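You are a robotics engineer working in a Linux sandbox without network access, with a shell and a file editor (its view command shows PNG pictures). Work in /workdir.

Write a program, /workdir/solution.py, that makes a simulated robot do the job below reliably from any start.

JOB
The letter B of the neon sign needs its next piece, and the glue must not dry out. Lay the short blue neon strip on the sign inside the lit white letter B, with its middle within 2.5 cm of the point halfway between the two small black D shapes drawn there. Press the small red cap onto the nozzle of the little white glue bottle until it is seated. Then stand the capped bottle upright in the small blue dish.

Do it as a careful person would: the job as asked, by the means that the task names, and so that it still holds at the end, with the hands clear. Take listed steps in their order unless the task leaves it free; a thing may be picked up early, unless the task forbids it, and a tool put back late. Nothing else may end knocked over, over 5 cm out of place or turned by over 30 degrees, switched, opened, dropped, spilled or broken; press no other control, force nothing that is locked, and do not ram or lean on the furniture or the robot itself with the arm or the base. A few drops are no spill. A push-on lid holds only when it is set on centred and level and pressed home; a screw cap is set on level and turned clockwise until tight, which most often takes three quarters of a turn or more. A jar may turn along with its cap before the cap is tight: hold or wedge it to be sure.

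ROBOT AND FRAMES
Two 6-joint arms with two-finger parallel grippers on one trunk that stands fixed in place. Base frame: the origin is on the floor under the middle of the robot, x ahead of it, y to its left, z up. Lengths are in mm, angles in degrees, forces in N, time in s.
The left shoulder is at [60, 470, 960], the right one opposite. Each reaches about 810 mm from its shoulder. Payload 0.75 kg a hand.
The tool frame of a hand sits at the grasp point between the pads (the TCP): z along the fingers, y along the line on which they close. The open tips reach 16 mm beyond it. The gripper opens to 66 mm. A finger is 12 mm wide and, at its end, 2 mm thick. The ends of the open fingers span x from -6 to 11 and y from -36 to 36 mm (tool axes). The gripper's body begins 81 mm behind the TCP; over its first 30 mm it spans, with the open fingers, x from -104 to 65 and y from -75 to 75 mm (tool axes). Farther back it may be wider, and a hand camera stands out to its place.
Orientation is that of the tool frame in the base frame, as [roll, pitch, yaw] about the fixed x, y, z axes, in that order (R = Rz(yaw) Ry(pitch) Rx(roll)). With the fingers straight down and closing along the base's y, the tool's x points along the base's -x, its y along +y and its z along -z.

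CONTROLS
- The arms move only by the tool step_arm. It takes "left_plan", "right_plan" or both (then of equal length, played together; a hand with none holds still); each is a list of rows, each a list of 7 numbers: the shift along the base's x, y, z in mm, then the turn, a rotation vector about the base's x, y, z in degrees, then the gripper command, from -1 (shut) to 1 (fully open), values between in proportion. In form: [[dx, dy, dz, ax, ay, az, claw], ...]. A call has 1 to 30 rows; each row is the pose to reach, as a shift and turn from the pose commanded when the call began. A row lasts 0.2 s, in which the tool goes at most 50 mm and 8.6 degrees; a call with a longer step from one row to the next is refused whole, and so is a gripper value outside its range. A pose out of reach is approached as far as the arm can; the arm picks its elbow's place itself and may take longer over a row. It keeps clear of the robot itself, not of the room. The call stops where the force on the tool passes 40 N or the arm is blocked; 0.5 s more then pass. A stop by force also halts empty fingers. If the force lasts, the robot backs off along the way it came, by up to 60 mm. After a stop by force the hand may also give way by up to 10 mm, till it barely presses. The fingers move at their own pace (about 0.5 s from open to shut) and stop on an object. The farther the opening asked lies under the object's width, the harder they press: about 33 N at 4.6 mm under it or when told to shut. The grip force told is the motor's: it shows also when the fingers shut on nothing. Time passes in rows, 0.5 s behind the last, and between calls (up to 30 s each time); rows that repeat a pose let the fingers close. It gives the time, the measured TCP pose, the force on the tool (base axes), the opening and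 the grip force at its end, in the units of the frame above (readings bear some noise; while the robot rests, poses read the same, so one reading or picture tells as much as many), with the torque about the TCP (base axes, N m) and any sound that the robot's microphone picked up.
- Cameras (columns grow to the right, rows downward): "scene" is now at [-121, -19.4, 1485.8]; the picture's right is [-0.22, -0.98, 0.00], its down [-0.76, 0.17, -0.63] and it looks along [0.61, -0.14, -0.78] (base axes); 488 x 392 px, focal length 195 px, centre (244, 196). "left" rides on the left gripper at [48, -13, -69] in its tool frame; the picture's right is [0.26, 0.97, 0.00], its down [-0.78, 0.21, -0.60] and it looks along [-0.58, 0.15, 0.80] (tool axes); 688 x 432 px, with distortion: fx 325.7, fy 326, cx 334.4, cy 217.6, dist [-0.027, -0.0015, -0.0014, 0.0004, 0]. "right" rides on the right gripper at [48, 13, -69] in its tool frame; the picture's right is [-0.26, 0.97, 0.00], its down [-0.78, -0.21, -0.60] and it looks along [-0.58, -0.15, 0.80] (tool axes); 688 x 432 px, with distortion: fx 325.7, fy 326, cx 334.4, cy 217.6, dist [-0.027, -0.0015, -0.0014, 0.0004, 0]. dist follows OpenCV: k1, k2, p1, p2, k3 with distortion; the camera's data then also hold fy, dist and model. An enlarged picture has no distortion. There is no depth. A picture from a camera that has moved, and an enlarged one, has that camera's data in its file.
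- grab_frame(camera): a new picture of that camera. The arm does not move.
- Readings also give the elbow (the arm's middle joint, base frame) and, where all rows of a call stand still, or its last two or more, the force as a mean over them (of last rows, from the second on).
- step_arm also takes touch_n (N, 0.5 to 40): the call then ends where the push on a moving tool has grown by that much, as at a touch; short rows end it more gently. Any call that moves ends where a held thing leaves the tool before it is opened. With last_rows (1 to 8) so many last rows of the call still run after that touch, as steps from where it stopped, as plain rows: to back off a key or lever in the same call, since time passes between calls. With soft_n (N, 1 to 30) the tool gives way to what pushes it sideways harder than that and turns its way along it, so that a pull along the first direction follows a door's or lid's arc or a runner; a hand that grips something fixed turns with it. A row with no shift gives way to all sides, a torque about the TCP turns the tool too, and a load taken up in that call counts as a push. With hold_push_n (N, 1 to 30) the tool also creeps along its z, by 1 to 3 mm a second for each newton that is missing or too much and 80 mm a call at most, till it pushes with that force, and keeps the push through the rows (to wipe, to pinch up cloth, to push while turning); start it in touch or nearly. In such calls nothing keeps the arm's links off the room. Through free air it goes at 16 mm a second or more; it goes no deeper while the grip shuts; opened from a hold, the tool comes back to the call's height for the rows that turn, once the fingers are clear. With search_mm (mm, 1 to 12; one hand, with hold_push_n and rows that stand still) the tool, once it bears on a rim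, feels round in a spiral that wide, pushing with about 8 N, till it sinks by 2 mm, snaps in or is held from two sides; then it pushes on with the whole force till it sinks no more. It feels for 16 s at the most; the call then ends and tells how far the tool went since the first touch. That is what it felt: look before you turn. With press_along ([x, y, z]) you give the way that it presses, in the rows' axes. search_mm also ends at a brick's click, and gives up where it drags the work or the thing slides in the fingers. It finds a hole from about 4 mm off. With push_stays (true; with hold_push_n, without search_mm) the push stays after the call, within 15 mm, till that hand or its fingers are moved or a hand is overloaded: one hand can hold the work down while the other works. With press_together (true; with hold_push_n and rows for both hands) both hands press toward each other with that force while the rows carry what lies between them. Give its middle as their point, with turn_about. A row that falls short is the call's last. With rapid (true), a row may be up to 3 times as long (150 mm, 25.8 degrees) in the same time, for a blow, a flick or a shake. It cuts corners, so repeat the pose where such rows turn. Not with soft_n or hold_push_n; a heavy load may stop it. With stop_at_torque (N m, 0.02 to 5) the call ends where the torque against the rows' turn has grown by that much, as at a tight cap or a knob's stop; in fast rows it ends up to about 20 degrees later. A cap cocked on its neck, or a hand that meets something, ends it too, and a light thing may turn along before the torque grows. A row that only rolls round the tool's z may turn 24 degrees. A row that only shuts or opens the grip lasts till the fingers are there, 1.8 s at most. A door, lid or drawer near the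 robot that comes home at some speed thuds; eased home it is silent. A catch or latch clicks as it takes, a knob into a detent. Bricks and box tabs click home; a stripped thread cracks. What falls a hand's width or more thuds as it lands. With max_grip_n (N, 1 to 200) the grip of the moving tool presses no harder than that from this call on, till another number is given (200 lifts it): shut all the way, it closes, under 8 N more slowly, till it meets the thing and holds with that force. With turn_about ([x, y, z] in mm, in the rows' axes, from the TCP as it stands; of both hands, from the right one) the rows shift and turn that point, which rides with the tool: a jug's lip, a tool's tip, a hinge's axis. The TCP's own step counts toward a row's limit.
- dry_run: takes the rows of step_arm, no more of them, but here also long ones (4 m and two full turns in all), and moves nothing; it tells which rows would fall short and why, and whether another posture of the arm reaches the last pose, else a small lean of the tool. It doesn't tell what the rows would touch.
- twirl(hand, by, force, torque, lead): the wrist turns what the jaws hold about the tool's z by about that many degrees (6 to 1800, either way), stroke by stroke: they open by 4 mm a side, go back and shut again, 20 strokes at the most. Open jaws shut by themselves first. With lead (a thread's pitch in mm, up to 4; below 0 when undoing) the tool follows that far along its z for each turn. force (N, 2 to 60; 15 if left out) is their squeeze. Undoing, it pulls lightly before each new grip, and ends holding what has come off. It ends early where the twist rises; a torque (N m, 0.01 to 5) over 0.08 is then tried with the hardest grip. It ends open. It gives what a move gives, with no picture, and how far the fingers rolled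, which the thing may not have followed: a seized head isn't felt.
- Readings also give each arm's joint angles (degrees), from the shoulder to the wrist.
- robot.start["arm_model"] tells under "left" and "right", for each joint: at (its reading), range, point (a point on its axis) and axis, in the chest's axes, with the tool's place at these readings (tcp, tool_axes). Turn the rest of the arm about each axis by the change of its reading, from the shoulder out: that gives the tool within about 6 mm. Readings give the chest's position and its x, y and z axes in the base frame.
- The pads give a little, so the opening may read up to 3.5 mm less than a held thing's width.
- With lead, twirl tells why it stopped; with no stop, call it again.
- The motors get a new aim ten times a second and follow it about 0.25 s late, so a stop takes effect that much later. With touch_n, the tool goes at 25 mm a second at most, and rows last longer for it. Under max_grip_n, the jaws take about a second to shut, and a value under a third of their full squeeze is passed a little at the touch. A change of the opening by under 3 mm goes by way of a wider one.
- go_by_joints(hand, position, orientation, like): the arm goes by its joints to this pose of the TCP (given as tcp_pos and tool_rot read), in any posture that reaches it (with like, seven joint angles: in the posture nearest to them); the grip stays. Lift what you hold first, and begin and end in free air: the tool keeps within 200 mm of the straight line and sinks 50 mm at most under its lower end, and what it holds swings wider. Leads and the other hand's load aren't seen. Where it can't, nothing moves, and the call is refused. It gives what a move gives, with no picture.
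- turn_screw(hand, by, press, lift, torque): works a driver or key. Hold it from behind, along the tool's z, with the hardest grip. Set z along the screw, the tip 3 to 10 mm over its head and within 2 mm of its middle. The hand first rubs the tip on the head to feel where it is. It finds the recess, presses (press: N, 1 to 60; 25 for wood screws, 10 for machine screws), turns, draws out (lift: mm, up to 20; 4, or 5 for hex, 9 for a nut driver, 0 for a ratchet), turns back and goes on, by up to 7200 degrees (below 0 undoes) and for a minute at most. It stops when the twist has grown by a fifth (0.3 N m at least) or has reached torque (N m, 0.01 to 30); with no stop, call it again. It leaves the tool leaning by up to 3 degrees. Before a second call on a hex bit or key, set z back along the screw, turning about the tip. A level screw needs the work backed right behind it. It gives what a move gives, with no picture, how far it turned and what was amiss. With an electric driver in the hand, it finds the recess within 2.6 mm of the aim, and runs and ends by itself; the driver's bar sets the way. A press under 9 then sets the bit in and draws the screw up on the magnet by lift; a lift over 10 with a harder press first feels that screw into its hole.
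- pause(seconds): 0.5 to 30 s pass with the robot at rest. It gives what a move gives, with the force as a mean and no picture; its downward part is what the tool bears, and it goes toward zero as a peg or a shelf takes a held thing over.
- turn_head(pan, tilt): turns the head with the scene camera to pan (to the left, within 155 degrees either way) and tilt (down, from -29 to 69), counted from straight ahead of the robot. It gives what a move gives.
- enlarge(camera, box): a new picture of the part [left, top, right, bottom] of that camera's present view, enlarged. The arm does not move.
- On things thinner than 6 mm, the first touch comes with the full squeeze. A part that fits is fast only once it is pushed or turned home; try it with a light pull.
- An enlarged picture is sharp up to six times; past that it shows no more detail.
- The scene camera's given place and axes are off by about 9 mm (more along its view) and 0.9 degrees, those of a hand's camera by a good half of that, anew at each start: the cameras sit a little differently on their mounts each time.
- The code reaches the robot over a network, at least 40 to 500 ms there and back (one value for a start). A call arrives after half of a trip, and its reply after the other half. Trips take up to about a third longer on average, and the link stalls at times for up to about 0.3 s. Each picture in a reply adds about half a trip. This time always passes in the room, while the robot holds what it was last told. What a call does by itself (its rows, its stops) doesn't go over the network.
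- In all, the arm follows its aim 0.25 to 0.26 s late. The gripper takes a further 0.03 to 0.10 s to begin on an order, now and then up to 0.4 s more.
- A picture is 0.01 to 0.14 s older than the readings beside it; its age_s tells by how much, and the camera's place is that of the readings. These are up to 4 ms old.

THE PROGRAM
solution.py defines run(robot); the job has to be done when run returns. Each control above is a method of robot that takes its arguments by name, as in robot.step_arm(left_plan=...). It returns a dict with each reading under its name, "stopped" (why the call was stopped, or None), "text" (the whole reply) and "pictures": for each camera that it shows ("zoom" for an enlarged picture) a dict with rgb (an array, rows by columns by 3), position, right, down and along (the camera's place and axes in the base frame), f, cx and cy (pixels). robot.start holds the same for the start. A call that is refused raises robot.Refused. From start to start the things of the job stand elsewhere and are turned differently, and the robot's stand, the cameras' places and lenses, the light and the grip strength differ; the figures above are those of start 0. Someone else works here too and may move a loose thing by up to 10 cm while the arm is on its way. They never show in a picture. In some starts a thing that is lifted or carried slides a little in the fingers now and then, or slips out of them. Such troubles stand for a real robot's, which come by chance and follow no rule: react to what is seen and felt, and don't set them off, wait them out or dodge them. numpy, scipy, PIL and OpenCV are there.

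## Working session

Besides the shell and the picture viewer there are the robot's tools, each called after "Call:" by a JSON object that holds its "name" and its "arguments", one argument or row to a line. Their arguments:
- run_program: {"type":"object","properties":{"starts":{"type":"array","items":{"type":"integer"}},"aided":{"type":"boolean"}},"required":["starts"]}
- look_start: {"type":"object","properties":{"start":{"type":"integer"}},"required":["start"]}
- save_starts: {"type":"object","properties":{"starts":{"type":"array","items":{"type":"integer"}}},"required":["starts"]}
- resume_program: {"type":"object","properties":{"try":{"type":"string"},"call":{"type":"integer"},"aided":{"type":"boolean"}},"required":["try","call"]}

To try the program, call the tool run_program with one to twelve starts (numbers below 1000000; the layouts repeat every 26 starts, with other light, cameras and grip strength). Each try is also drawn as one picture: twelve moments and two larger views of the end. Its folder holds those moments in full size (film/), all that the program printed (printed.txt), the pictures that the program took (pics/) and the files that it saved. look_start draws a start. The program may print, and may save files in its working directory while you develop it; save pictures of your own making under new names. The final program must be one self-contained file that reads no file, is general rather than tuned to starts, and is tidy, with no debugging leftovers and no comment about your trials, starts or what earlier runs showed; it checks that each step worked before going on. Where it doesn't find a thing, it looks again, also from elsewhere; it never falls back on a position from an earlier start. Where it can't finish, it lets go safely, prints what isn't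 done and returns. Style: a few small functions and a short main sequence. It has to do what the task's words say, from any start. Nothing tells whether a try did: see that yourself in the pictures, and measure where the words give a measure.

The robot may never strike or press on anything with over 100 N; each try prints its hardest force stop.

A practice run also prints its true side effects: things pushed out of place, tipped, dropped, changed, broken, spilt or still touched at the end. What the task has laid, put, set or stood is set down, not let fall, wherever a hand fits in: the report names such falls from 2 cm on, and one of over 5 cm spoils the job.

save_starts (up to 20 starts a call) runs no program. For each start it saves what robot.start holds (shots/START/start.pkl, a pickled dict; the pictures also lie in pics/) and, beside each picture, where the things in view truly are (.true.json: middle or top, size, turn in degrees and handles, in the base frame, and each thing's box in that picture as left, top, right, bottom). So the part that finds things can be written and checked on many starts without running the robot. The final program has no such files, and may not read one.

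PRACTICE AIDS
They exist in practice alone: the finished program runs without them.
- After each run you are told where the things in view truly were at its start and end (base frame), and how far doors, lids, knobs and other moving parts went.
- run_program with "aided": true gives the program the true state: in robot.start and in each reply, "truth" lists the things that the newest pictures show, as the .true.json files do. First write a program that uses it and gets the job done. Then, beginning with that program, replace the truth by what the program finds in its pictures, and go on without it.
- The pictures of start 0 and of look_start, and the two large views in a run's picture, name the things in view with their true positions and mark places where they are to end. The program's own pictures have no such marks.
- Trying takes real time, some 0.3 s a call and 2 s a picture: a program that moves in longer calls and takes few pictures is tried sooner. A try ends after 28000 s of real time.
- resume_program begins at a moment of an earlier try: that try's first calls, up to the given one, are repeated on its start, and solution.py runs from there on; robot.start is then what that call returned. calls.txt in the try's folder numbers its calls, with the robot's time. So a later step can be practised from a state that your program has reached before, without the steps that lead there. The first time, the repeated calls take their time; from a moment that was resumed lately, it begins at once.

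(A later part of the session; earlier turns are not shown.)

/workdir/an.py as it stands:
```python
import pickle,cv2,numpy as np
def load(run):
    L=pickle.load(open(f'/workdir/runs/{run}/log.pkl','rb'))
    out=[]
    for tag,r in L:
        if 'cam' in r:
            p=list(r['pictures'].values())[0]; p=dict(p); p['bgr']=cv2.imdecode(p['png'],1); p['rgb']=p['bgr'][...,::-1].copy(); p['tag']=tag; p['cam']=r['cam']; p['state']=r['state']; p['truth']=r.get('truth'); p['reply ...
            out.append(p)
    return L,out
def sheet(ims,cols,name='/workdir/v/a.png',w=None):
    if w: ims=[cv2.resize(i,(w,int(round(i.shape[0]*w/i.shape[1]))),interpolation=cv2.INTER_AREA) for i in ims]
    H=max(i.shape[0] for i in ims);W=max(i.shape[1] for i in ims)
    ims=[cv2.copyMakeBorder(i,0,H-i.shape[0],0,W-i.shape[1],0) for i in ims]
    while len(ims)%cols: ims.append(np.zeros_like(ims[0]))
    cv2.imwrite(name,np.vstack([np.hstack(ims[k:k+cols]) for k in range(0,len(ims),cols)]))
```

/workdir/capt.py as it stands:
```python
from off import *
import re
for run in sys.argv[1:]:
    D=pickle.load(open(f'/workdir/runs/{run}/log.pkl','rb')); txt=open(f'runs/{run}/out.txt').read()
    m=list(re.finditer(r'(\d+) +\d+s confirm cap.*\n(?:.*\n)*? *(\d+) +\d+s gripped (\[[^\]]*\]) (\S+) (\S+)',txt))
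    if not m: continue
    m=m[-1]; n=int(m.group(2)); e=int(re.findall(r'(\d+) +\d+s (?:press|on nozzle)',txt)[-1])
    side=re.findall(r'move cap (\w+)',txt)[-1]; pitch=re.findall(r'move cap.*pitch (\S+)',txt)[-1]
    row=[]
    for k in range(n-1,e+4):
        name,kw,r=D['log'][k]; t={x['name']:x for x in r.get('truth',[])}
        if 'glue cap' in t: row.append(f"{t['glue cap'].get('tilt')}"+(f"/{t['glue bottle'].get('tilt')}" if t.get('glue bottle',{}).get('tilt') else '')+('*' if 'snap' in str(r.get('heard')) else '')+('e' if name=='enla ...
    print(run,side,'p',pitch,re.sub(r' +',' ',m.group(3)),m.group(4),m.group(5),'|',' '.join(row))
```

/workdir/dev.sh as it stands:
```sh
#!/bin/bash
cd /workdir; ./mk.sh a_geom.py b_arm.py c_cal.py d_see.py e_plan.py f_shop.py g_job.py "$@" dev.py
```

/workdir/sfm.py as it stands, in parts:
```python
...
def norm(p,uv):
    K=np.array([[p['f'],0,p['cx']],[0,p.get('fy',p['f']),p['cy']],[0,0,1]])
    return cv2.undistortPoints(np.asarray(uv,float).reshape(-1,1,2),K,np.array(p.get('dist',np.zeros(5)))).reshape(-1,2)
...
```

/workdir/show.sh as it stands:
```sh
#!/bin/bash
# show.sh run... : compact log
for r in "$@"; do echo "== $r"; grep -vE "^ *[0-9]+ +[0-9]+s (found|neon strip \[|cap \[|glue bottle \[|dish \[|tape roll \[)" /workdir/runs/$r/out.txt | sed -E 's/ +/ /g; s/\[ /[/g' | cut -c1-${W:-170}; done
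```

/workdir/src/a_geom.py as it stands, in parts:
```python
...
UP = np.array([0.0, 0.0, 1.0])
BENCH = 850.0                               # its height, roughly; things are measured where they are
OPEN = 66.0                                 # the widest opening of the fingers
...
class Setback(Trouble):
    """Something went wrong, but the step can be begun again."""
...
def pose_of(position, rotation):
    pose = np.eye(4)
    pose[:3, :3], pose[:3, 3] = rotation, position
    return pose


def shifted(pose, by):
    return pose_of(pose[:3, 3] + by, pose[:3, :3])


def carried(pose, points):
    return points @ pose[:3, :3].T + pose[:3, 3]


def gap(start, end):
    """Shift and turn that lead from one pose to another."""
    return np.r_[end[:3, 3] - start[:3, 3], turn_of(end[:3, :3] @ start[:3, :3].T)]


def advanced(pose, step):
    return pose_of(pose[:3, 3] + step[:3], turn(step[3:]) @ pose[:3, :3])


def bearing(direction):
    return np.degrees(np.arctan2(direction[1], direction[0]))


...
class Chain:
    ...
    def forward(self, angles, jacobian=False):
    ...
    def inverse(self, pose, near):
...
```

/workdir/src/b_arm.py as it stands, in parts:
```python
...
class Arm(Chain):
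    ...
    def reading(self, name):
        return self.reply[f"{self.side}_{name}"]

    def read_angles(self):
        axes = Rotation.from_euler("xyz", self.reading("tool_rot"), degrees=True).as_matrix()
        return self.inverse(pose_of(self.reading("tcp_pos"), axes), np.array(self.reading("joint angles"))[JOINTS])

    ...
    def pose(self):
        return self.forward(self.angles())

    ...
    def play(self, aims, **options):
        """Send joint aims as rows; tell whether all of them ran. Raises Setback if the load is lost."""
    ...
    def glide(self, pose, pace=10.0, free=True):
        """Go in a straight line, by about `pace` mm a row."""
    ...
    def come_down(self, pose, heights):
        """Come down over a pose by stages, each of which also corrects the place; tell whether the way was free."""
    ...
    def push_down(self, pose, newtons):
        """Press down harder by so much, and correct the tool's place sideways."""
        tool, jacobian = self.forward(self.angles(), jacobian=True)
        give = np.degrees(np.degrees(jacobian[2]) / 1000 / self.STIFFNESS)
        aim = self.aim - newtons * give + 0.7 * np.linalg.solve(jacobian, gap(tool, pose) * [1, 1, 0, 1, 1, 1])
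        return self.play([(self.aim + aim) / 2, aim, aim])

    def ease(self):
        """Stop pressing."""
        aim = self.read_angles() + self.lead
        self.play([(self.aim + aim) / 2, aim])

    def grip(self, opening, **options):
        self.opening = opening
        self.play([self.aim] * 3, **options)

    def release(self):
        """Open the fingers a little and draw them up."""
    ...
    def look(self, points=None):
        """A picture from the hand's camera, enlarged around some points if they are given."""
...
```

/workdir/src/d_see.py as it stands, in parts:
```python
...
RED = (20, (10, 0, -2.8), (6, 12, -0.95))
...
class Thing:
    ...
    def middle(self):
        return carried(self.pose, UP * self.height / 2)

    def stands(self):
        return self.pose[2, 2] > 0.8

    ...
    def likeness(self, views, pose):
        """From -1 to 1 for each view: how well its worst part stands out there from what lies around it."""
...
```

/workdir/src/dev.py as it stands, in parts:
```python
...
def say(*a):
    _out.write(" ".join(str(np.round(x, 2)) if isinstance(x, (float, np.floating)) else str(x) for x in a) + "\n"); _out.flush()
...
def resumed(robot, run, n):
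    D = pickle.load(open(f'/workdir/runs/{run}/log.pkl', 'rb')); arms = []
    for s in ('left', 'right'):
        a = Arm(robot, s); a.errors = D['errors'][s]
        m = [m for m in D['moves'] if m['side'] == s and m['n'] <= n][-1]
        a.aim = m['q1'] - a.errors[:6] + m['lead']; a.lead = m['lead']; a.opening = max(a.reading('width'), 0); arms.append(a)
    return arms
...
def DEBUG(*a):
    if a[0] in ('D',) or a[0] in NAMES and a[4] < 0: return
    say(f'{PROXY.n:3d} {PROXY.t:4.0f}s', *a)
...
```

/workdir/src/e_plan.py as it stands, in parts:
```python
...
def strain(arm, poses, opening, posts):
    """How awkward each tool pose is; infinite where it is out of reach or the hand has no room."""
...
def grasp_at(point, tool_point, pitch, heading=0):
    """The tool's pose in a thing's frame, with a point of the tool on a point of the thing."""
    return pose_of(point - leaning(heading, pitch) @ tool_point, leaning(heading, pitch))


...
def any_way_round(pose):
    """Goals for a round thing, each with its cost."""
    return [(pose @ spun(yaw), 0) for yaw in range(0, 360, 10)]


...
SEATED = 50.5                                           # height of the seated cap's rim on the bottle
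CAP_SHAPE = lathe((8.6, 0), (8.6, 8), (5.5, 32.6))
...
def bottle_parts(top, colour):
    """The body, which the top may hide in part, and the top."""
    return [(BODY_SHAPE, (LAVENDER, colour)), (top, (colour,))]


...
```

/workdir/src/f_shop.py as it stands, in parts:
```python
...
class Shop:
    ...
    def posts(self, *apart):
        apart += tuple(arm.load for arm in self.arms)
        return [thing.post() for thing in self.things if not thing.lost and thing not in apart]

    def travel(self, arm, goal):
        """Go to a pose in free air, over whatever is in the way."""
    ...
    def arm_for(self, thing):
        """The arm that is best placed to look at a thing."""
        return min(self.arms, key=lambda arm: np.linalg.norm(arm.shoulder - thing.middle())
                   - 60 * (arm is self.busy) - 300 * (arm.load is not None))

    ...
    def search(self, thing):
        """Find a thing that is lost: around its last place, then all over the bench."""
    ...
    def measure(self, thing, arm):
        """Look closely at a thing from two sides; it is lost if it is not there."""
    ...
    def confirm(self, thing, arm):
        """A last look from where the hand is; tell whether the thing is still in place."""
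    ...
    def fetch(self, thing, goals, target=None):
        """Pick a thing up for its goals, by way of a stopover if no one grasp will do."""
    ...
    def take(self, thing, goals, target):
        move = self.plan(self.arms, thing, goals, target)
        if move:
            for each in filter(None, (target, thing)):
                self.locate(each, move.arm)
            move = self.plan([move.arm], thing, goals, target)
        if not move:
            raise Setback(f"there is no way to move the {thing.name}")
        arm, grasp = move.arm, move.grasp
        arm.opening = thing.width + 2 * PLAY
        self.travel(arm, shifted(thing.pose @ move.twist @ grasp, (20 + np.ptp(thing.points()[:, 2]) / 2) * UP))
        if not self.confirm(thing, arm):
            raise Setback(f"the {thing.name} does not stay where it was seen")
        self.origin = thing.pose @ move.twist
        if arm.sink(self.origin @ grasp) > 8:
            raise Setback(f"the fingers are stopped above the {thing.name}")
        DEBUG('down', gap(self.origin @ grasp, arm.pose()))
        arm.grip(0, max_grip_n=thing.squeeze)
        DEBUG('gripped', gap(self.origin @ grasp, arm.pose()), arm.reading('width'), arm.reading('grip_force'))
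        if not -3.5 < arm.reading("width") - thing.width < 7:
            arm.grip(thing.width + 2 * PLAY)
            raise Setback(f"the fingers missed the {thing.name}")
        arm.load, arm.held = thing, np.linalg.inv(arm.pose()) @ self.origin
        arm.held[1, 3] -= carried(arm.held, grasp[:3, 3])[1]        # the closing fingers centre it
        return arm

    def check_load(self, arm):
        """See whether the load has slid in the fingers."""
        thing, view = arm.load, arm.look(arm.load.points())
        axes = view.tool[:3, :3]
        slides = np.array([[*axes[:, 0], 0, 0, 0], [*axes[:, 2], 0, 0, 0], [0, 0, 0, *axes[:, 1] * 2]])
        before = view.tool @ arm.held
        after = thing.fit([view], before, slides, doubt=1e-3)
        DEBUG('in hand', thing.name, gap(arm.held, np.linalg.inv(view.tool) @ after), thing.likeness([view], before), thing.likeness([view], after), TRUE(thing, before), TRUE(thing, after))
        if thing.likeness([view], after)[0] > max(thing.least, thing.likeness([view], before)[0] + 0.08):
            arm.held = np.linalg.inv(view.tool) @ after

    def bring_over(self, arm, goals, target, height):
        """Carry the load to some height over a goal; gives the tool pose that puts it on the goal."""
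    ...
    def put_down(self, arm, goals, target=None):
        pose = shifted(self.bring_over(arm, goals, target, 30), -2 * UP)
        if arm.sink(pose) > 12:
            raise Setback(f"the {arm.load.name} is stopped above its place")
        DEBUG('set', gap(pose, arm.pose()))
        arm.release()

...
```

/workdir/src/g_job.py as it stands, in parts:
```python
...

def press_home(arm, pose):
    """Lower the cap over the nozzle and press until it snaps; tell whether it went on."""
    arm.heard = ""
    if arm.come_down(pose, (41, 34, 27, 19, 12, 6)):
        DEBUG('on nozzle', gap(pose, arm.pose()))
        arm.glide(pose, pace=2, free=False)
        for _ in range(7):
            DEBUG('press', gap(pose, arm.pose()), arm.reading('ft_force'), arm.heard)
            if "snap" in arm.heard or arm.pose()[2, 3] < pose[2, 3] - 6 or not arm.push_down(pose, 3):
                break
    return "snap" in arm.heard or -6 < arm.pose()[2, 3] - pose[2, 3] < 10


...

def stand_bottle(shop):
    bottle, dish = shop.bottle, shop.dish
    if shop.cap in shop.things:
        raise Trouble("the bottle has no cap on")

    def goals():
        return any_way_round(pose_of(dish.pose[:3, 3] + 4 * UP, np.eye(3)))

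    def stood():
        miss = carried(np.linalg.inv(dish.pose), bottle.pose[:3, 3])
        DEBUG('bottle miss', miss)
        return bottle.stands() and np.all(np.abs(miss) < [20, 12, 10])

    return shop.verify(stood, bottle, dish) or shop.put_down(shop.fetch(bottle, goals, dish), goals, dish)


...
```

```bash
cd /workdir && cat runs/016_start8/out.txt; ./show.sh 015_start8 | sed -n 8,60p; python3 capt.py runs_dummy 2>/dev/null; python3 capt.py 015_start6 015_start7 015_start8 015_start9 015_start10 015_start11 014_start0; cat off.py
```

```text
   FORCE 1 [3.8, -5.0, 34.1]
start [443.58 169.01 912.52] [3.8, -5.0, 34.1] 17.9 cap [434.0, 173.0, 919.0] 5 [433.0, 174.0, 890.0] 0 
eased [443.58 169.11 912.52] [-9.6, 5.9, 25.9] 18.3 cap [434.0, 173.0, 919.0] 5 [433.0, 174.0, 890.0] 0 
open [444.79 170.62 912.01] [-6.9, 5.1, 23.9] 25.4 cap [432.0, 173.0, 919.0] 3 [432.0, 174.0, 890.0] 1 
shut [443.77 169.7  912.21] [2.9, -4.0, 30.6] 19.5 cap [433.0, 175.0, 919.0] 0 [433.0, 175.0, 890.0] 0 
   STOPPED 5 stopped in row 3 (left hand): the force on the tool passed its limit at 40 N (the readings are from after the stop); the commanded pose is now the measured one
push [444.17 169.9  912.32] [-1.2, 2.2, -0.2] 34.3 cap [433.0, 175.0, 919.0] 0 [433.0, 175.0, 890.0] 0 
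push [444.27 169.7  912.73] [3.0, -2.1, 4.5] 18.3 cap [433.0, 175.0, 919.0] 0 [433.0, 175.0, 890.0] 0 
push [444.17 169.7  912.73] [0.6, 0.6, 5.9] 18.3 cap [433.0, 175.0, 919.0] 0 [433.0, 175.0, 890.0] 0 
push [443.88 170.01 912.71] [1.7, -0.4, 7.9] 18.3 cap [433.0, 176.0, 919.0] 0 [433.0, 176.0, 890.0] 0 
push [443.58 170.21 912.81] [9.6, -6.2, 15.1] 18.3 cap [433.0, 176.0, 919.0] 0 [433.0, 176.0, 890.0] 0 
push [443.38 170.31 912.81] [1.7, -0.8, 13.3] 18.3 cap [432.0, 176.0, 919.0] 0 [432.0, 176.0, 890.0] 0 
end [443.28 170.4  912.9 ] [-2.6, 1.3, -0.7] 35.1 cap [432.0, 176.0, 919.0] 0 [432.0, 176.0, 890.0] 0 
RESULT strip [ 0. -6.  3.] tilt 0 cap [ 0.  0. 29.] bottle [ -13. -165.   36.]
 51 115s measure neon strip left [635.78 79.26 853.44] shift [-1.86 -0.15 0.1 0. 0. 0.93] [0.35 0.52] vs true [7.8 -0.7 -0.6] tilt 0/0
 51 115s move neon strip left cost 9.75 pitch 39.0 39.0 slack 30.74 31.9 [40. 54. 48. -25. 45. 41.] [48. 54. 49. -21. 43. 34.]
 54 119s confirm neon strip shift [-0.17 0.24 -0.1 ] 0.58 0.45 vs true [7.6 -0.5 -0.7] tilt 0/0
 57 123s down [0.2 0.28 0.7 -0.03 -0.11 -0.03]
 58 126s gripped [1.19 -0.83 1. 0.01 -0.32 -0.07] 7.8 15.6
 63 136s set [1.39 0.27 1.63 0.09 -0.3 0.3 ]
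 66 140s strip miss [1.51 0.35 -0.32]
 71 152s measure neon strip left [571.54 -9.74 853.94] shift [1.15 -0.09 0.26 0. 0. 0.94] [0.43 0.62] vs true [8.5 -0.7 -0.1] tilt 0/0
 71 152s strip miss [2.66 0.26 -0.06]
 71 152s move cap left cost 0.14 pitch 12.0 12.0 slack 63.93 138.79 [49. 42. 64. -1. 62. 6.] [38. 21. 90. 0. 57. -1.]
 71 152s move cap left cost 0.14 pitch 12.0 12.0 slack 63.93 138.79 [49. 42. 64. -1. 62. 6.] [38. 21. 90. 0. 57. -1.]
 76 164s measure glue bottle left [438.75 173.27 848.59] shift [0.22 -0.15 -0.65 0. 0. -0.35] [0.61 0.62] vs true [5.7 -1.7 -1.4] tilt 0/0
 81 175s measure cap left [435.14 38.27 848.73] shift [-0.06 -0.34 0.56 0. 0. 2.62] [0.87 0.87] vs true [5.1 -1.7 -1. ] tilt 0/0
 81 175s move cap left cost 0.14 pitch 12.0 12.0 slack 63.73 138.75 [49. 42. 64. 1. 62. -3.] [38. 21. 90. 0. 57. -2.]
 84 180s confirm cap shift [0. 0.14 -0.29] 0.86 0.87 vs true [5.1 -1.6 -1.3] tilt 0/0
 87 185s down [-0.04 -0.15 1.4 -0.03 0.04 -0.24]
 88 187s gripped [2.99 2.07 1.71 -0.11 -0.02 -0.04] 20.3 18.2
 91 194s confirm glue bottle shift [-0.06 0.29 0.04] 0.73 0.74 vs true [5.7 -1.4 -1.4] tilt 0/0
 92 194s in hand cap [0.75 -0. -7.17 0. -14.03 -0. ] [0.51] [0.7] vs true [4. -2.3 -3.8] tilt 11/0 vs true [-0.8 1.7 2.5] tilt 11/14
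 98 203s on nozzle [0.93 -0.54 9.22 -0.58 -0.06 -0.06]
 99 205s press [0.58 -1.19 5.45 0.03 -0.86 -0.22] [3.2, -1.9, 15.0] 
100 206s press [-0.42 -0.98 3.14 -0.13 -0.58 -0.1 ] [-0.2, -0.5, 12.6] 
101 208s press [-0.81 -0.46 2.9 -0.09 -0.09 0.12] [-9.0, 7.0, 11.3] 
102 209s press [-0.8 -0.26 2.79 -0.03 -0.01 0.12] [-3.7, 1.8, 17.0] 
103 210s press [-0.7 -0.05 2.78 -0.03 0.13 0.02] [-3.6, 1.2, 19.6] 
104 211s press [-0.8 0.05 2.67 0.03 0.2 0.03] [-1.8, 1.2, 24.3] 
105 212s press [-0.6 -0.06 2.58 0.04 0.06 0.02] [-2.5, 1.8, 28.1] 
 FORCE 106 [4.5, -3.8, 34.2]
114 228s measure cap left [438.79 171.85 901.13] shift [0.83 -1.77 -0.59 0. 0. 5.84] [0.9 0.84] vs true [5.8 -1.2 -1.6] tilt 4/0
114 228s cap miss [0.1 -1.71 2. ] 
114 228s bottle miss [-146.31 83.1 1.29]
114 228s move glue bottle left cost 0.0 pitch 0.0 0.0 slack 106.28 172.46 [38. 31. 80. 0. 69. -1.] [18. 18. 100. 0. 62. -2.]
114 228s move glue bottle left cost 0.0 pitch 0.0 0.0 slack 106.28 172.46 [38. 31. 80. 0. 69. -1.] [18. 18. 100. 0. 62. -2.]
119 241s measure dish left [450.25 339.75 849.82] shift [-1.31 0.12 2.47 0. 0. 0.04] [0.89 0.79] vs true [5.3 -1.2 -0.2] tilt None/0
124 253s measure glue bottle left [438.73 172. 850.67] shift [-0.06 0.15 2.04 0. 0. 1.74] [0.62 0.68] vs true [5.7 -2. 0.7] tilt 0/0
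124 253s move glue bottle left cost 0.0 pitch 0.0 0.0 slack 105.92 172.97 [38. 30. 80. 0. 70. 0.] [18. 18. 100. 0. 62. -2.]
127 257s confirm glue bottle shift [0.02 0.07 -0.01] 0.78 0.77 vs true [5.8 -1.9 0.7] tilt 0/0
130 264s down [-0.4 1. -1.94 0.22 0.2 -0.17]
131 266s gripped [-1.11 1.5 -3.66 0.35 0.36 -0.27] 29.6 16.3
134 272s confirm dish shift [-0.02 -0.21 -0.1 ] 0.47 0.47 vs true [5.2 -1.5 -0.3] tilt None/0
135 272s in hand glue bottle [0.54 0. 0.69 0. -0.71 -0. ] [0.6] [0.64] vs true [7.8 -1.4 0.4] tilt 1/1 vs true [6.8 -1.1 -0.3] tilt 1/1
140 280s set [3.04 -0.95 2.44 -0.38 -1.35 0.15]
143 285s bottle miss [-2.63 -2.89 4.43]
148 296s measure glue bottle left [452.42 338.25 854.35] shift [-1.55 -0.14 0.2 0. 0. 5.28] [0.65 0.63] vs true [6.4 -1.7 0.3] tilt 0/0
153 308s measure dish left [451.51 339.26 848.89] shift [1.28 -0.28 -0.84 0. 0. 0.27] [0.4 0.42] vs true [5.5 -1.7 -1.1] tilt None/0
153 308s bottle miss [-1.3 -0.38 5.46]
153 308s strip miss [2.66 0.26 -0.06]
160 323s measure neon strip left [572.09 -10.03 854.38] shift [0.55 -0.29 0.45 0. 0. -0.02] [0.46 0.55] vs true [9.1 -1. 0.4] tilt 0/0
160 323s strip miss [3.21 -0.03 0.38]
RESULT strip [0. -6. 3.] tilt 0 cap [0. 0. 29.] bottle [0. -1. 40.]
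015_start6 left p 24.0 [-0.15 -0.72 0.91 -0.22 -0.26 -0.16] 19.1 24.4 | 0 1 1 1 1e 1e 1 1 1 1 1 1 3/1 4 2* 2 0 0
015_start7 right p 21.0 [-0.79 2.03 1.32 0.18 -0.28 0.43] 19.6 19.1 | 0 0 0 1 1e 1e 4 4 4 4 4 4 5 4/3* 2/1 0 0
015_start8 left p 12.0 [ 2.99 2.07 1.71 -0.11 -0.02 -0.04] 20.3 18.2 | 0 11 11 11 11e 11e 19 19 19 19/3 16/2 7/2 6/1 6/1 5 5 5 5 5 5 5 4
015_start9 right p 24.0 [ 0.17 2.27 2.47 1.06 -0.67 -0.07] 19.5 20.9 | 0 2 2 2 2e 2e 2 3 2 2 2 2/2 1/1 3 3/2 2/2* 1/1 0 0
015_start10 left p 15.0 [ 1.93 0.82 1.32 -0.07 -0.5 0.26] 19.4 20.2 | 0 2 2 2 2e 2e 2 2 2 2 2 2 2 4 2* 1 0 0
015_start11 left p 3.0 [ 6.58 5.59 1.04 -0.06 -0.36 0.33] 18.5 20.5 | 0 4 4 4 4e 4e 3 4 4 4 4 4 5/1 5 5 4 4 4 4 4 4 3*
014_start0 left p 24.0 [ 3.02 2.23 1.39 -0.12 -0.41 -0.25] 18.4 19.6 | 0 2 1 1 1e 1e 1 1 1 0 1 1 1/1 1 1/4* 1/1 0 0
"""offline access to a dev run"""
import pickle,sys,os,glob,time,types
def source(parts):
    return ''.join(open('/workdir/src/'+p).read() for p in parts)
PARTS=sorted(os.path.basename(p) for p in glob.glob('/workdir/src/[a-m]_*.py'))
exec(source(PARTS))
from an import sheet
np.set_printoptions(suppress=True,linewidth=200,precision=2)
class Run:
    def __init__(s,run):
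        s.D=pickle.load(open(f'/workdir/runs/{run}/log.pkl','rb')); s.log=s.D['log']; s.moves=s.D['moves']; s.name=run
        rb=types.SimpleNamespace(start=s.log[0][2])
        s.arms={h:Arm(rb,h) for h in ('left','right')}
        for h,a in s.arms.items(): a.errors=s.D['errors'][h]
        s.T={}
        for _,_,r in s.log[::-1]:
            for t in r.get('truth',[]): s.T[t['name']]=t
        s.views=[]
        for v in s.D['views']:
            if s.log[v['n']][0] not in ('grab_frame','enlarge') or any(w.n==v['n'] for w in s.views): continue
            a=s.arms[v['side']]; p=dict(list(s.log[v['n']][2]['pictures'].values())[0]); p['rgb']=cv2.imdecode(p['png'],1)[...,::-1]
            a.reply=[r for _,_,r in s.log[:v['n']+1] if 'left_tcp_pos' in r][-1]
            w=View(p,a); w.n=v['n']; w.width=v['width']; w.truth={t['name']:t for t in s.log[v['n']][2].get('truth',[])}; s.views.append(w)
        for a in s.arms.values():
            V=[v for v in s.views[:20] if v.arm is a]
            if V: a.tint=tint_of(V)
VERB=[0]
def DEBUG(*a):
    if VERB[0]: print('   ',*[np.round(x,2) if isinstance(x,(float,np.floating)) else x for x in a])
RUNS=[f'014_start{i}' for i in range(6)]+['012_start1','012_start4','012_start8','012_start20','012_start22','012_start21','012_start15','012_start18','006_start0','006_start3']
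def bgr(v): return v.rgb[...,::-1].copy()
def ortho(views, box, z, res=1.0):
    x0,x1,y0,y1=box
    X,Y=np.meshgrid(np.arange(x1,x0,-res),np.arange(y1,y0,-res),indexing='ij'); P=np.stack([X,Y,0*X+z],-1); out=[]
    for v in views:
        u=v.pixels(P).astype(np.float32); im=cv2.remap(v.rgb.astype(np.float32),u[...,0],u[...,1],cv2.INTER_LINEAR,borderValue=(np.nan,)*3)
        out.append(im)
    return np.array(out)
def draw(v,thing,pose,im=None,col=(0,255,255)):
    im=bgr(v) if im is None else im
    for pts,_ in thing.parts:
        h=cv2.convexHull(np.clip(v.pixels(carried(pose,pts)),-2000,3000).astype(np.float32))
        cv2.polylines(im,[np.int32(h*16)],True,col,1,cv2.LINE_AA,4)
    return im
def evid(v,colour):
    e=evidence(v,(colour,)); return cv2.cvtColor(np.uint8(127+127*e),cv2.COLOR_GRAY2BGR)
```

```bash
cd /workdir && cat > src/x1.py <<'EOF'

def run(robot):
    arms = resumed(robot, '015_start8', 106); arm = arms[0]
    def show(tag):
        t = robot.T['glue cap']; b = robot.T['glue bottle']
        say(tag, arm.pose()[:3, 3], arm.reading('ft_force'), arm.reading('width'), 'cap', t['centre'], t.get('tilt'), b['centre'], b.get('tilt'), arm.heard)
    arm.opening = 0; arm.lead = np.array([.5, .7, -.3, -1.5, -.5, 1.4]); pose = arm.pose()
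    arm.play([arm.aim]); show('start')
    arm.ease(); show('eased')
    arm.look()
    arm.grip(35); show('open')
    arm.glide(shifted(arm.pose(), 55 * UP), pace=5); show('up')
    arm.grip(0)
    top = np.array([438.79, 171.85, 901.13 + 32.6])
    R = pose[:3, :3]
    P = pose_of(top - R @ [2.5, 0, 16], R)
    arm.come_down(P, (15, 6)); show('over'); arm.look()
    arm.glide(P, pace=2, free=False); show('on')
    for i in range(8):
        arm.push_down(P, 3); show('push')
        if 'snap' in arm.heard: break
    arm.look()
    arm.ease(); arm.glide(shifted(arm.pose(), 25 * UP), pace=5); show('end')
EOF
./dev.sh x1.py
```

```text
(no output)
```

Call:
{"name": "resume_program", "arguments": {
  "try": "015_start8",
  "call": 106,
  "aided": true
}}

```text
start 8: the program ran to its end; ended at 240 s after 21 calls; force stops 0; side effects: glue/cap is still touched; picture: runs/017_start8/film.png
truly, at the start (base frame, mm): blue neon piece middle [628.0, 80.0, 860.0], turned 0.0 degrees; neon sign middle [628.0, -326.0, 857.0], turned -90.0 degrees; glue bottle middle [433.0, 175.0, 890.0], turned 67.0 degrees; dish for end caps top [445.0, 341.0, 854.0], turned 115.0 degrees; glue cap middle [430.0, 40.0, 866.0], turned -90.0 degrees; tube of solder wire middle [550.0, 470.0, 857.0], turned -4.0 degrees; nearly used up roll of clear tape middle [622.0, 178.0, 873.0], turned -90.0 degrees; yellow and black pliers middle [672.0, -71.0, 859.0], turned -67.0 degrees; short jack lead middle [629.0, 266.0, 852.0]; grinding wheel middle [423.0, 645.0, 915.0], turned to 0.0 degrees (shut 0.0, open 360.0); longer bendable neon piece middle [584.0, -282.0, 860.0], turned -96.0 degrees; iron cord middle [667.0, 240.0, 888.0]
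truly, at the end (base frame, mm): blue neon piece middle [563.0, -9.0, 860.0], turned -22.0 degrees; neon sign middle [628.0, -326.0, 857.0], turned -90.0 degrees; glue bottle middle [438.0, 167.0, 917.0], turned 70.0 degrees; dish for end caps top [445.0, 341.0, 854.0], turned 115.0 degrees; glue cap middle [438.0, 169.0, 946.0], turned -64.0 degrees; nearly used up roll of clear tape middle [622.0, 178.0, 873.0], turned -90.0 degrees; short jack lead middle [629.0, 266.0, 852.0]; iron cord middle [667.0, 240.0, 888.0]; power jack with screw terminals middle [662.0, 271.0, 856.0], turned 160.0 degrees; silicone end cap middle [400.0, -293.0, 857.0], turned -120.0 degrees; neon flex end middle [410.0, -426.0, 865.0]; orange side pliers middle [705.0, 322.0, 855.0], turned 11.0 degrees; moving handle of the orange side pliers middle [693.0, 342.0, 855.0], turned to 0.0 degrees (shut 0.0, open 32.0); tube of solder wire middle [550.0, 470.0, 857.0], turned -4.0 degrees; yellow and black pliers middle [672.0, -71.0, 859.0], turned -67.0 degrees; moving handle of the yellow and black pliers middle [687.0, -58.0, 859.0], turned to 0.0 degrees (shut 0.0, open 32.0)
truly, parts that move: grinding wheel turns from 0 (shut) to 360 (open) degrees: 0 at the start, 0 to 0 on the way, 0 at the end; segment turns from -60 (shut) to 60 (open) degrees: 0 at the start, 0 to 0 on the way, 0 at the end; segment turns from -60 (shut) to 60 (open) degrees: 0 at the start, 0 to 0 on the way, 0 at the end; segment turns from -60 (shut) to 60 (open) degrees: 0 at the start, 0 to 0 on the way, -0 at the end; moving handle of the orange side pliers turns from 0 (shut) to 32 (open) degrees: 0 at the start, 0 to 0 on the way, 0 at the end; moving handle of the yellow and black pliers turns from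 0 (shut) to 32 (open) degrees: -0 at the start, -0 to -0 on the way, 0 at the end; soldering station switch turns from -12 (shut) to 12 (open) degrees: 12 at the start, 12 to 12 on the way, 12 at the end; temperature dial turns from 0 (shut) to 270 (open) degrees: 180 at the start, 180 to 180 on the way, 180 at the end
```

```bash
cd /workdir && cat runs/017_start8/out.txt; ls runs/017_start8/pics
```

```text
   FORCE 1 [3.8, -5.0, 34.1]
start [443.58 169.01 912.52] [3.8, -5.0, 34.1] 17.9 cap [434.0, 173.0, 919.0] 5 [433.0, 174.0, 890.0] 0 
eased [443.58 169.11 912.52] [-9.6, 5.9, 25.8] 18.3 cap [434.0, 173.0, 919.0] 5 [433.0, 174.0, 890.0] 0 
open [443.39 169.72 911.18] [-7.5, 3.7, 23.9] 35.5 cap [426.0, 167.0, 920.0] 9 [429.0, 170.0, 891.0] 8 
up [438.72 177.94 933.61] [-8.3, 4.9, -7.6] 35.1 cap [433.0, 174.0, 919.0] 2 [433.0, 175.0, 890.0] 0 
over [440.93 170.16 954.69] [19.4, -15.5, 2.3] 15.2 cap [438.0, 169.0, 940.0] 5 [439.0, 166.0, 911.0] 5 
on [441.03 170.06 950.93] [5.6, -6.1, 0.2] 15.2 cap [439.0, 168.0, 936.0] 5 [439.0, 166.0, 907.0] 5 
push [440.73 169.87 950.53] [-1.1, 1.0, -1.5] 15.2 cap [438.0, 168.0, 936.0] 5 [439.0, 166.0, 907.0] 5 
push [440.53 170.06 950.52] [-4.1, 2.8, -0.2] 15.2 cap [438.0, 168.0, 936.0] 5 [438.0, 166.0, 907.0] 4 
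push [439.52 170.87 947.74] [-12.7, 8.8, -3.0] 15.2 cap [437.0, 169.0, 933.0] 5 [437.0, 167.0, 904.0] 4 
push [439.92 170.58 945.33] [-5.3, 3.8, 2.0] 15.2 cap [437.0, 169.0, 931.0] 5 [437.0, 167.0, 901.0] 4 
push [441.11 169.67 943.05] [0.5, -1.9, 5.1] 15.2 cap [439.0, 168.0, 928.0] 5 [439.0, 166.0, 899.0] 4 
push [440.11 170.48 938.05] [2.1, -2.0, 4.0] 15.2 cap [438.0, 169.0, 924.0] 5 [438.0, 167.0, 894.0] 4 
push [440.1  170.48 935.87] [3.5, -3.2, 5.6] 15.2 cap [438.0, 169.0, 921.0] 5 [438.0, 167.0, 891.0] 4 
push [440.6  170.18 934.57] [-7.8, 6.6, 2.3] 15.2 cap [438.0, 169.0, 920.0] 5 [438.0, 167.0, 891.0] 4 
end [440.35 170.76 959.94] [-0.4, 1.6, -9.1] 15.2 cap [438.0, 169.0, 946.0] 5 [438.0, 167.0, 917.0] 4 
RESULT strip [ 0. -6.  3.] tilt 0 cap [ 0.  2. 29.] bottle [  -7. -174.   63.]
133_left.json
133_left.png
140_left.json
140_left.png
151_left.json
151_left.png
```

```bash
cd /workdir && python3 - <<'EOF'
import re
p='src/dev.py'; s=open(p).read()
s=s.replace("""a.aim = m['q1'] - a.errors[:6] + m['lead']; a.lead = m['lead']; a.opening""","""a.aim = m['q1'] - a.errors[:6] + m['lead']; a.lead = [m for m in D['moves'] if m['side'] == s and m['n'] <= n][-2]['lead']
        for name, kw, r in D['log'][m['n'] + 1:n + 1]:
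            if s + '_plan' in kw: a.aim = a.inverse(advanced(a.forward(a.aim), np.array(kw[s + '_plan'][-1][:6])), a.aim)
        a.opening""")
open(p,'w').write(s)
p='src/x1.py'; s=open(p).read()
s=s.replace("arm.lead = np.array([.5, .7, -.3, -1.5, -.5, 1.4]); ","")
open(p,'w').write(s)
EOF
./dev.sh x1.py
```

```text
(no output)
```

Call:
{"name": "resume_program", "arguments": {
  "try": "015_start8",
  "call": 106,
  "aided": true
}}

```text
start 8: the program ran to its end; ended at 232 s after 14 calls; force stops 0; side effects: none; picture: runs/018_start8/film.png
truly, at the start (base frame, mm): blue neon piece middle [628.0, 80.0, 860.0], turned 0.0 degrees; neon sign middle [628.0, -326.0, 857.0], turned -90.0 degrees; glue bottle middle [433.0, 175.0, 890.0], turned 67.0 degrees; dish for end caps top [445.0, 341.0, 854.0], turned 115.0 degrees; glue cap middle [430.0, 40.0, 866.0], turned -90.0 degrees; tube of solder wire middle [550.0, 470.0, 857.0], turned -4.0 degrees; nearly used up roll of clear tape middle [622.0, 178.0, 873.0], turned -90.0 degrees; yellow and black pliers middle [672.0, -71.0, 859.0], turned -67.0 degrees; short jack lead middle [629.0, 266.0, 852.0]; grinding wheel middle [423.0, 645.0, 915.0], turned to 0.0 degrees (shut 0.0, open 360.0); longer bendable neon piece middle [584.0, -282.0, 860.0], turned -96.0 degrees; iron cord middle [667.0, 240.0, 888.0]
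truly, at the end (base frame, mm): blue neon piece middle [563.0, -9.0, 860.0], turned -22.0 degrees; neon sign middle [628.0, -326.0, 857.0], turned -90.0 degrees; glue bottle middle [433.0, 174.0, 890.0], turned 71.0 degrees; dish for end caps top [445.0, 341.0, 854.0], turned 115.0 degrees; glue cap middle [433.0, 174.0, 917.0], turned -63.0 degrees; nearly used up roll of clear tape middle [622.0, 178.0, 873.0], turned -90.0 degrees; short jack lead middle [629.0, 266.0, 852.0]; iron cord middle [667.0, 240.0, 888.0]; power jack with screw terminals middle [662.0, 271.0, 856.0], turned 160.0 degrees; silicone end cap middle [400.0, -293.0, 857.0], turned -120.0 degrees; neon flex end middle [410.0, -426.0, 865.0]; orange side pliers middle [705.0, 322.0, 855.0], turned 11.0 degrees; moving handle of the orange side pliers middle [693.0, 342.0, 855.0], turned to 0.0 degrees (shut 0.0, open 32.0); yellow and black pliers middle [672.0, -71.0, 859.0], turned -67.0 degrees; tube of solder wire middle [550.0, 470.0, 857.0], turned -4.0 degrees; moving handle of the yellow and black pliers middle [687.0, -58.0, 859.0], turned to 0.0 degrees (shut 0.0, open 32.0)
truly, parts that move: grinding wheel turns from 0 (shut) to 360 (open) degrees: 0 at the start, 0 to 0 on the way, 0 at the end; moving handle of the orange side pliers turns from 0 (shut) to 32 (open) degrees: 0 at the start, 0 to 0 on the way, 0 at the end; moving handle of the yellow and black pliers turns from 0 (shut) to 32 (open) degrees: 0 at the start, 0 to 0 on the way, 0 at the end; soldering station switch turns from -12 (shut) to 12 (open) degrees: 12 at the start, 12 to 12 on the way, 12 at the end; temperature dial turns from 0 (shut) to 270 (open) degrees: 180 at the start, 180 to 180 on the way,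 180 at the end
```

```bash
cd /workdir && cat runs/018_start8/out.txt; ls runs/018_start8/pics
```

```text
   FORCE 1 [3.8, -5.0, 34.1]
start [443.58 169.01 912.52] [3.8, -5.0, 34.1] 17.9 cap [434.0, 173.0, 919.0] 5 [433.0, 174.0, 890.0] 0 
eased [443.58 168.81 912.63] [-4.5, 4.0, 11.1] 18.3 cap [434.0, 173.0, 919.0] 5 [433.0, 174.0, 890.0] 0 
open [443.88 168.81 912.94] [0.8, -0.1, 0.3] 35.1 cap [434.0, 173.0, 919.0] 4 [433.0, 174.0, 890.0] 0 
up [443.74 169.37 952.14] [-2.0, 1.4, -9.2] 35.1 cap [434.0, 173.0, 919.0] 4 [433.0, 174.0, 890.0] 0 
over [440.03 170.86 955.52] [-6.8, 6.1, -2.3] 0.0 cap [434.0, 173.0, 919.0] 4 [433.0, 174.0, 890.0] 0 
on [440.63 169.36 951.  ] [-4.0, 2.9, 5.4] 0.0 cap [434.0, 173.0, 919.0] 4 [433.0, 174.0, 890.0] 1 
   SOUND 11 heard snap
push [441.32 168.76 949.63] [-1.0, 1.3, 7.8] 0.0 cap [435.0, 172.0, 918.0] 3 [434.0, 172.0, 891.0] 3 snap
end [442.06 165.73 976.1 ] [-1.8, 1.0, -8.8] 0.0 cap [433.0, 174.0, 917.0] 0 [433.0, 174.0, 890.0] 0 snap
RESULT strip [ 0. -6.  3.] tilt 0 cap [ 0.  0. 27.] bottle [ -12. -167.   36.]
134_left.json
134_left.png
141_left.json
141_left.png
144_left.json
144_left.png
```

```bash
cd /workdir && for r in 014_start0 014_start1 014_start2 014_start3 014_start4 014_start5 015_start6 015_start7 015_start9 015_start10 015_start11; do echo $r; grep -E "press|cap miss|in hand cap" runs/$r/out.txt | sed -E 's/ +/ /g' | cut -c1-150; done
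```

```text
014_start0
117 267s in hand cap [-0.41 -0. -0.64 -0. 1.73 0. ] [0.65] [0.69] vs true [ 1.6 -8.1 -3.5] tilt 1/0 vs true [ 1.9 -8.5 -2.7] tilt 1/1
124 278s press [ 1.15 -1.27 4.09 -0.6 -0.25 -0.1 ] [2.2, -4.3, 9.8] 
125 280s press [ 0.74 -0.78 3.78 -0.52 -0.19 -0.1 ] [2.1, -2.9, 10.8] 
126 281s press [-1.34 2.88 -0.51 0.72 0.48 -0.28] [-0.2, 0.4, 7.7] snap
134 296s cap miss [-0.68 2.27 -0.2 ] True
014_start1
 92 214s in hand cap [ 1. -0. -4.19 -0. -8.3 -0. ] [0.35] [0.44] vs true [ 1.8 -1.8 -3.1] tilt 2/1 vs true [-0.5 1.3 0.7] tilt 2/9
 99 226s press [ 1.3 -1.23 3.98 -0.52 -0.46 0.29] [2.8, -6.7, 14.0] 
100 228s press [ 0.2 0.68 -0.85 0.08 0.07 0.1 ] [-5.1, 4.0, 5.2] snap
014_start2
 96 191s in hand cap [-0.55 0. 1.63 -0. 4.83 0. ] [0.56] [0.63] vs true [ 1. -3.2 -2.8] tilt 1/0 vs true [ 2.7 -5.1 -4.1] tilt 1/5
103 200s press [ 0.31 -0.89 4.95 -0.54 0.14 0.48] [1.9, -2.2, 10.5] 
104 201s press [ 0.65 -0.76 4.26 -0.78 -0.05 0.39] [4.9, -6.6, 14.5] 
105 202s press [-0.01 0.61 4.22 -0.22 0.05 0.3 ] [2.8, -3.5, 13.5] 
106 203s press [-1.87 2.95 -0.55 0.77 0.57 0.26] [-0.3, 0.6, 12.0] snap
014_start3
 91 219s in hand cap [ 1. -0. -6.34 -0. -10.93 -0. ] [0.48] [0.52] vs true [-0.1 3.3 -2.6] tilt 2/0 vs true [-3.4 6.8 3.2] tilt 2/11
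 98 231s press [ 0.9 -1.85 3.65 -0.64 -0.34 0.02] [6.2, -6.3, 13.7] 
 99 233s press [-0.35 -1.11 3.13 -0.28 0. 0.04] [-1.4, 2.2, 9.3] 
100 234s press [-2.72 0.92 -1.82 0.48 0.34 0.27] [1.5, 0.2, 8.7] snap
108 250s cap miss [-2.67 1.4 -0.45] True
014_start4
 88 181s in hand cap [-0.6 0. 3.65 0. 34.05 -0. ] [0.16] [0.45] vs true [ 0.4 -5.2 0.6] tilt 7/1 vs true [ 5.6 4.2 -5.5] tilt 7/35
 95 193s press [-0.18 -0.17 3.74 0.24 -0.03 0.24] [-4.2, -4.0, 8.0] 
 96 194s press [ 0.07 -0.95 -1.78 -0.18 0.22 0.05] [-1.5, -1.5, 6.9] snap
014_start5
015_start6
 95 195s in hand cap [-0.41 -0. -1.53 0. -7.43 -0. ] [0.62] [0.66] vs true [-1.2 -5.2 1.4] tilt 1/0 vs true [-2.7 -3.3 2.9] tilt 1/8
102 205s press [ 1.2 -1.28 4.3 -0.49 -0.33 -0.12] [6.2, -8.7, 12.3] 
103 206s press [ 0.84 -0.27 3.28 -0.33 -0.21 -0.22] [0.1, -0.3, 8.6] 
104 207s press [-1.46 2.12 -1.52 0.41 0.45 0.18] [4.1, -2.9, 8.8] snap
112 220s cap miss [-1.37 2.55 -0.3 ] snap
015_start7
 92 197s in hand cap [-1.08 0. 1.18 -0. 4.01 0. ] [0.74] [0.83] vs true [7.3 0.7 0.7] tilt 1/1 vs true [ 8.6 2.9 -0. ] tilt 1/5
 99 207s press [0.3 0.89 2.49 0.7 0. 0.24] [3.8, 4.5, 8.3] 
100 209s press [-0.55 -1.54 -0.03 -0.14 0.09 0.35] [-3.9, -6.0, 5.5] snap
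108 222s cap miss [-0.67 0.53 -0.63] snap
015_start9
111 228s in hand cap [-1.58 -0. -1.27 -0. -1.63 -0. ] [0.67] [0.76] vs true [ 3.1 -3.5 -3. ] tilt 2/0 vs true [ 3.3 -3.1 -1.2] tilt 2/2
118 237s press [ 0.8 1.58 4.73 0.47 -0.42 0.22] [2.8, 2.8, 8.9] 
119 238s press [ 0.09 0.39 3.63 0.17 -0.32 0.08] [1.5, 0.5, 9.2] 
120 239s press [-1.74 -1.19 3.14 -0.24 0.31 0. ] [-0.7, 0.0, 10.6] 
121 240s press [-2.46 -2.58 -2.26 -1. 0.63 0.03] [-1.6, -1.8, 10.6] snap
129 254s cap miss [-1.49 -1.15 -0.37] snap
015_start10
 95 196s in hand cap [-1. 0. -0.09 0. -3.22 -0. ] [0.72] [0.76] vs true [ 6.5 -4.4 -3.6] tilt 2/1 vs true [ 6.5 -4.4 -3.3] tilt 2/4
102 206s press [ 0.95 0.36 3.66 -0.09 -0.37 0.02] [6.3, -3.3, 10.5] 
103 207s press [ 1.05 -0.23 2.79 -0.25 -0.49 0.13] [12.1, -10.5, 15.0] 
104 208s press [-0.65 1.21 -2.01 0.55 0.11 -0.09] [6.5, -5.7, 10.1] snap
112 221s cap miss [-1.19 0.33 -0.78] snap
015_start11
190 385s in hand cap [-1.44 -0. -3.91 0. -6.36 -0. ] [0.67] [0.8] vs true [-7.7 2.8 1.9] tilt 4/0 vs true [-8.1 3.3 5.8] tilt 4/6
197 396s press [ 0.49 -1.14 3.52 -0.26 -0.32 0.25] [15.1, -11.8, 16.5] 
198 397s press [-0.19 0.14 0.13 -0.12 -0.15 -0.17] [5.6, -3.8, 8.5] 
199 398s press [-0.62 0.55 -0.01 -0.26 0.13 -0.06] [-8.1, 7.7, 6.3] 
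200 400s press [-0.6 0.65 -0.58 -0.13 0.13 0.04] [-0.2, 1.7, 12.0] 
201 401s press [-0.58 0.55 -0.74 0.09 0.34 0.06] [-7.3, 9.0, 14.1] 
202 402s press [-0.47 0.44 -0.92 0.15 0.26 0.16] [1.8, 0.6, 20.0] 
203 404s press [-0.35 0.64 -1. 0.23 0.06 -0.05] [-0.5, 2.1, 23.5] 
212 419s cap miss [-0.92 -0.4 0.04] snap
```

```bash
cd /workdir && python3 - <<'EOF'
def sub(p, a, b):
    s=open(p).read(); assert s.count(a)==1, (p, a, s.count(a)); open(p,'w').write(s.replace(a,b))
sub('src/b_arm.py','''        """Stop pressing."""
        aim = self.read_angles() + self.lead
''','''        """Stop pressing: the joints' friction alone then holds the arm."""
        self.lead, self.band = self.lead - self.band, np.zeros(6)
        aim = self.read_angles() + self.lead
''')
sub('src/f_shop.py','''        DEBUG('down', gap(self.origin @ grasp, arm.pose()))
''','''        DEBUG('down', gap(self.origin @ grasp, arm.pose()))
        arm.ease()
        DEBUG('eased', gap(self.origin @ grasp, arm.pose()))
''')
sub('src/f_shop.py','''        axes = view.tool[:3, :3]
        slides = np.array([[*axes[:, 0], 0, 0, 0], [*axes[:, 2], 0, 0, 0], [0, 0, 0, *axes[:, 1] * 2]])
''','''        slides = np.diag([1, 0.5, 1, 3, 2]) @ np.kron(np.eye(2), view.tool[:3, :3].T)[:5]
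''')
sub('src/f_shop.py','''thing.likeness([view], before)[0] + 0.08):''','''thing.likeness([view], before)[0]):''')
s=open('src/g_job.py').read()
a=s.index('def press_home'); b=s.index('def stand_bottle')
s=s[:a]+'''def press_home(arm, pose, pushes):
    """Go on to a pose and press there, harder and harder, until something snaps."""
    arm.glide(pose, pace=2, free=False)
    for _ in range(pushes):
        DEBUG('press', gap(pose, arm.pose()), arm.reading('ft_force'), arm.heard)
        if "snap" in arm.heard or arm.pose()[2, 3] < pose[2, 3] - 6 or not arm.push_down(pose, 3):
            break


def set_cap_on(shop):
    """Lower the cap over the nozzle and press it while it is still held."""
    def goals():
        return any_way_round(shifted(shop.bottle.pose, SEATED * UP))

    arm = shop.fetch(shop.cap, goals, shop.bottle)
    pose, arm.heard = shop.bring_over(arm, goals, shop.bottle, 52), ""
    if arm.come_down(pose, (41, 34, 27, 19, 12, 6)):
        press_home(arm, pose, 4)
    if not -6 < arm.pose()[2, 3] - pose[2, 3] < 12:
        arm.ease()
        raise Setback("the cap missed the nozzle")
    arm.release()
    return arm


def press_cap_top(shop):
    """Press on the top of the cap with the fingers shut."""
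    arm, top = shop.arm_for(shop.cap), carried(shop.cap.pose, shop.cap.height * UP)
    poses = np.array([grasp_at(top, [2.5, 0, 16], pitch, bearing(top - arm.shoulder)) for pitch in range(0, 46, 3)])
    pose = poses[strain(arm, poses, 0, shop.posts(shop.cap, shop.bottle)).argmin()]
    arm.opening, arm.heard = 0.0, ""
    shop.travel(arm, shifted(pose, 30 * UP))
    if shop.confirm(shop.cap, arm) and arm.come_down(pose, (15, 6)):
        press_home(arm, shifted(pose, -3 * UP), 6)
        arm.ease()
    arm.glide(shifted(pose, 25 * UP), pace=5)
    arm.opening = OPEN
    return arm


def cap_bottle(shop):
    cap, bottle = shop.cap, shop.bottle

    def miss():
        return cap.pose[:3, 3] - bottle.pose[:3, 3] - SEATED * UP

    def on_nozzle():
        return not cap.lost and np.linalg.norm(miss()[:2]) < 12 and abs(miss()[2]) < 15

    shop.search(bottle)
    if not bottle.stands():
        places = shop.places(bottle, pose_of([*bottle.middle()[:2], BENCH], np.eye(3)))
        return shop.put_down(shop.fetch(bottle, lambda: places), lambda: places)
    pressed_twice = on_nozzle()
    arm = press_cap_top(shop) if pressed_twice else set_cap_on(shop)
    shop.measure(cap, arm)
    DEBUG('cap miss', miss(), arm.heard)
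    if "snap" not in arm.heard and not (pressed_twice and on_nozzle() and miss()[2] < 1):
        raise Setback("the cap is not seated")
    shop.things.remove(cap)
    bottle.parts = bottle_parts(CAP_SHAPE + SEATED * UP, RED)
    bottle.pose, bottle.lost = shifted(bottle.pose, miss() * [1, 1, 0]), cap.lost
    shop.search(bottle)
    return True


'''+s[b:]
open('src/g_job.py','w').write(s)
EOF
./dev.sh
```

```text
(no output)
```

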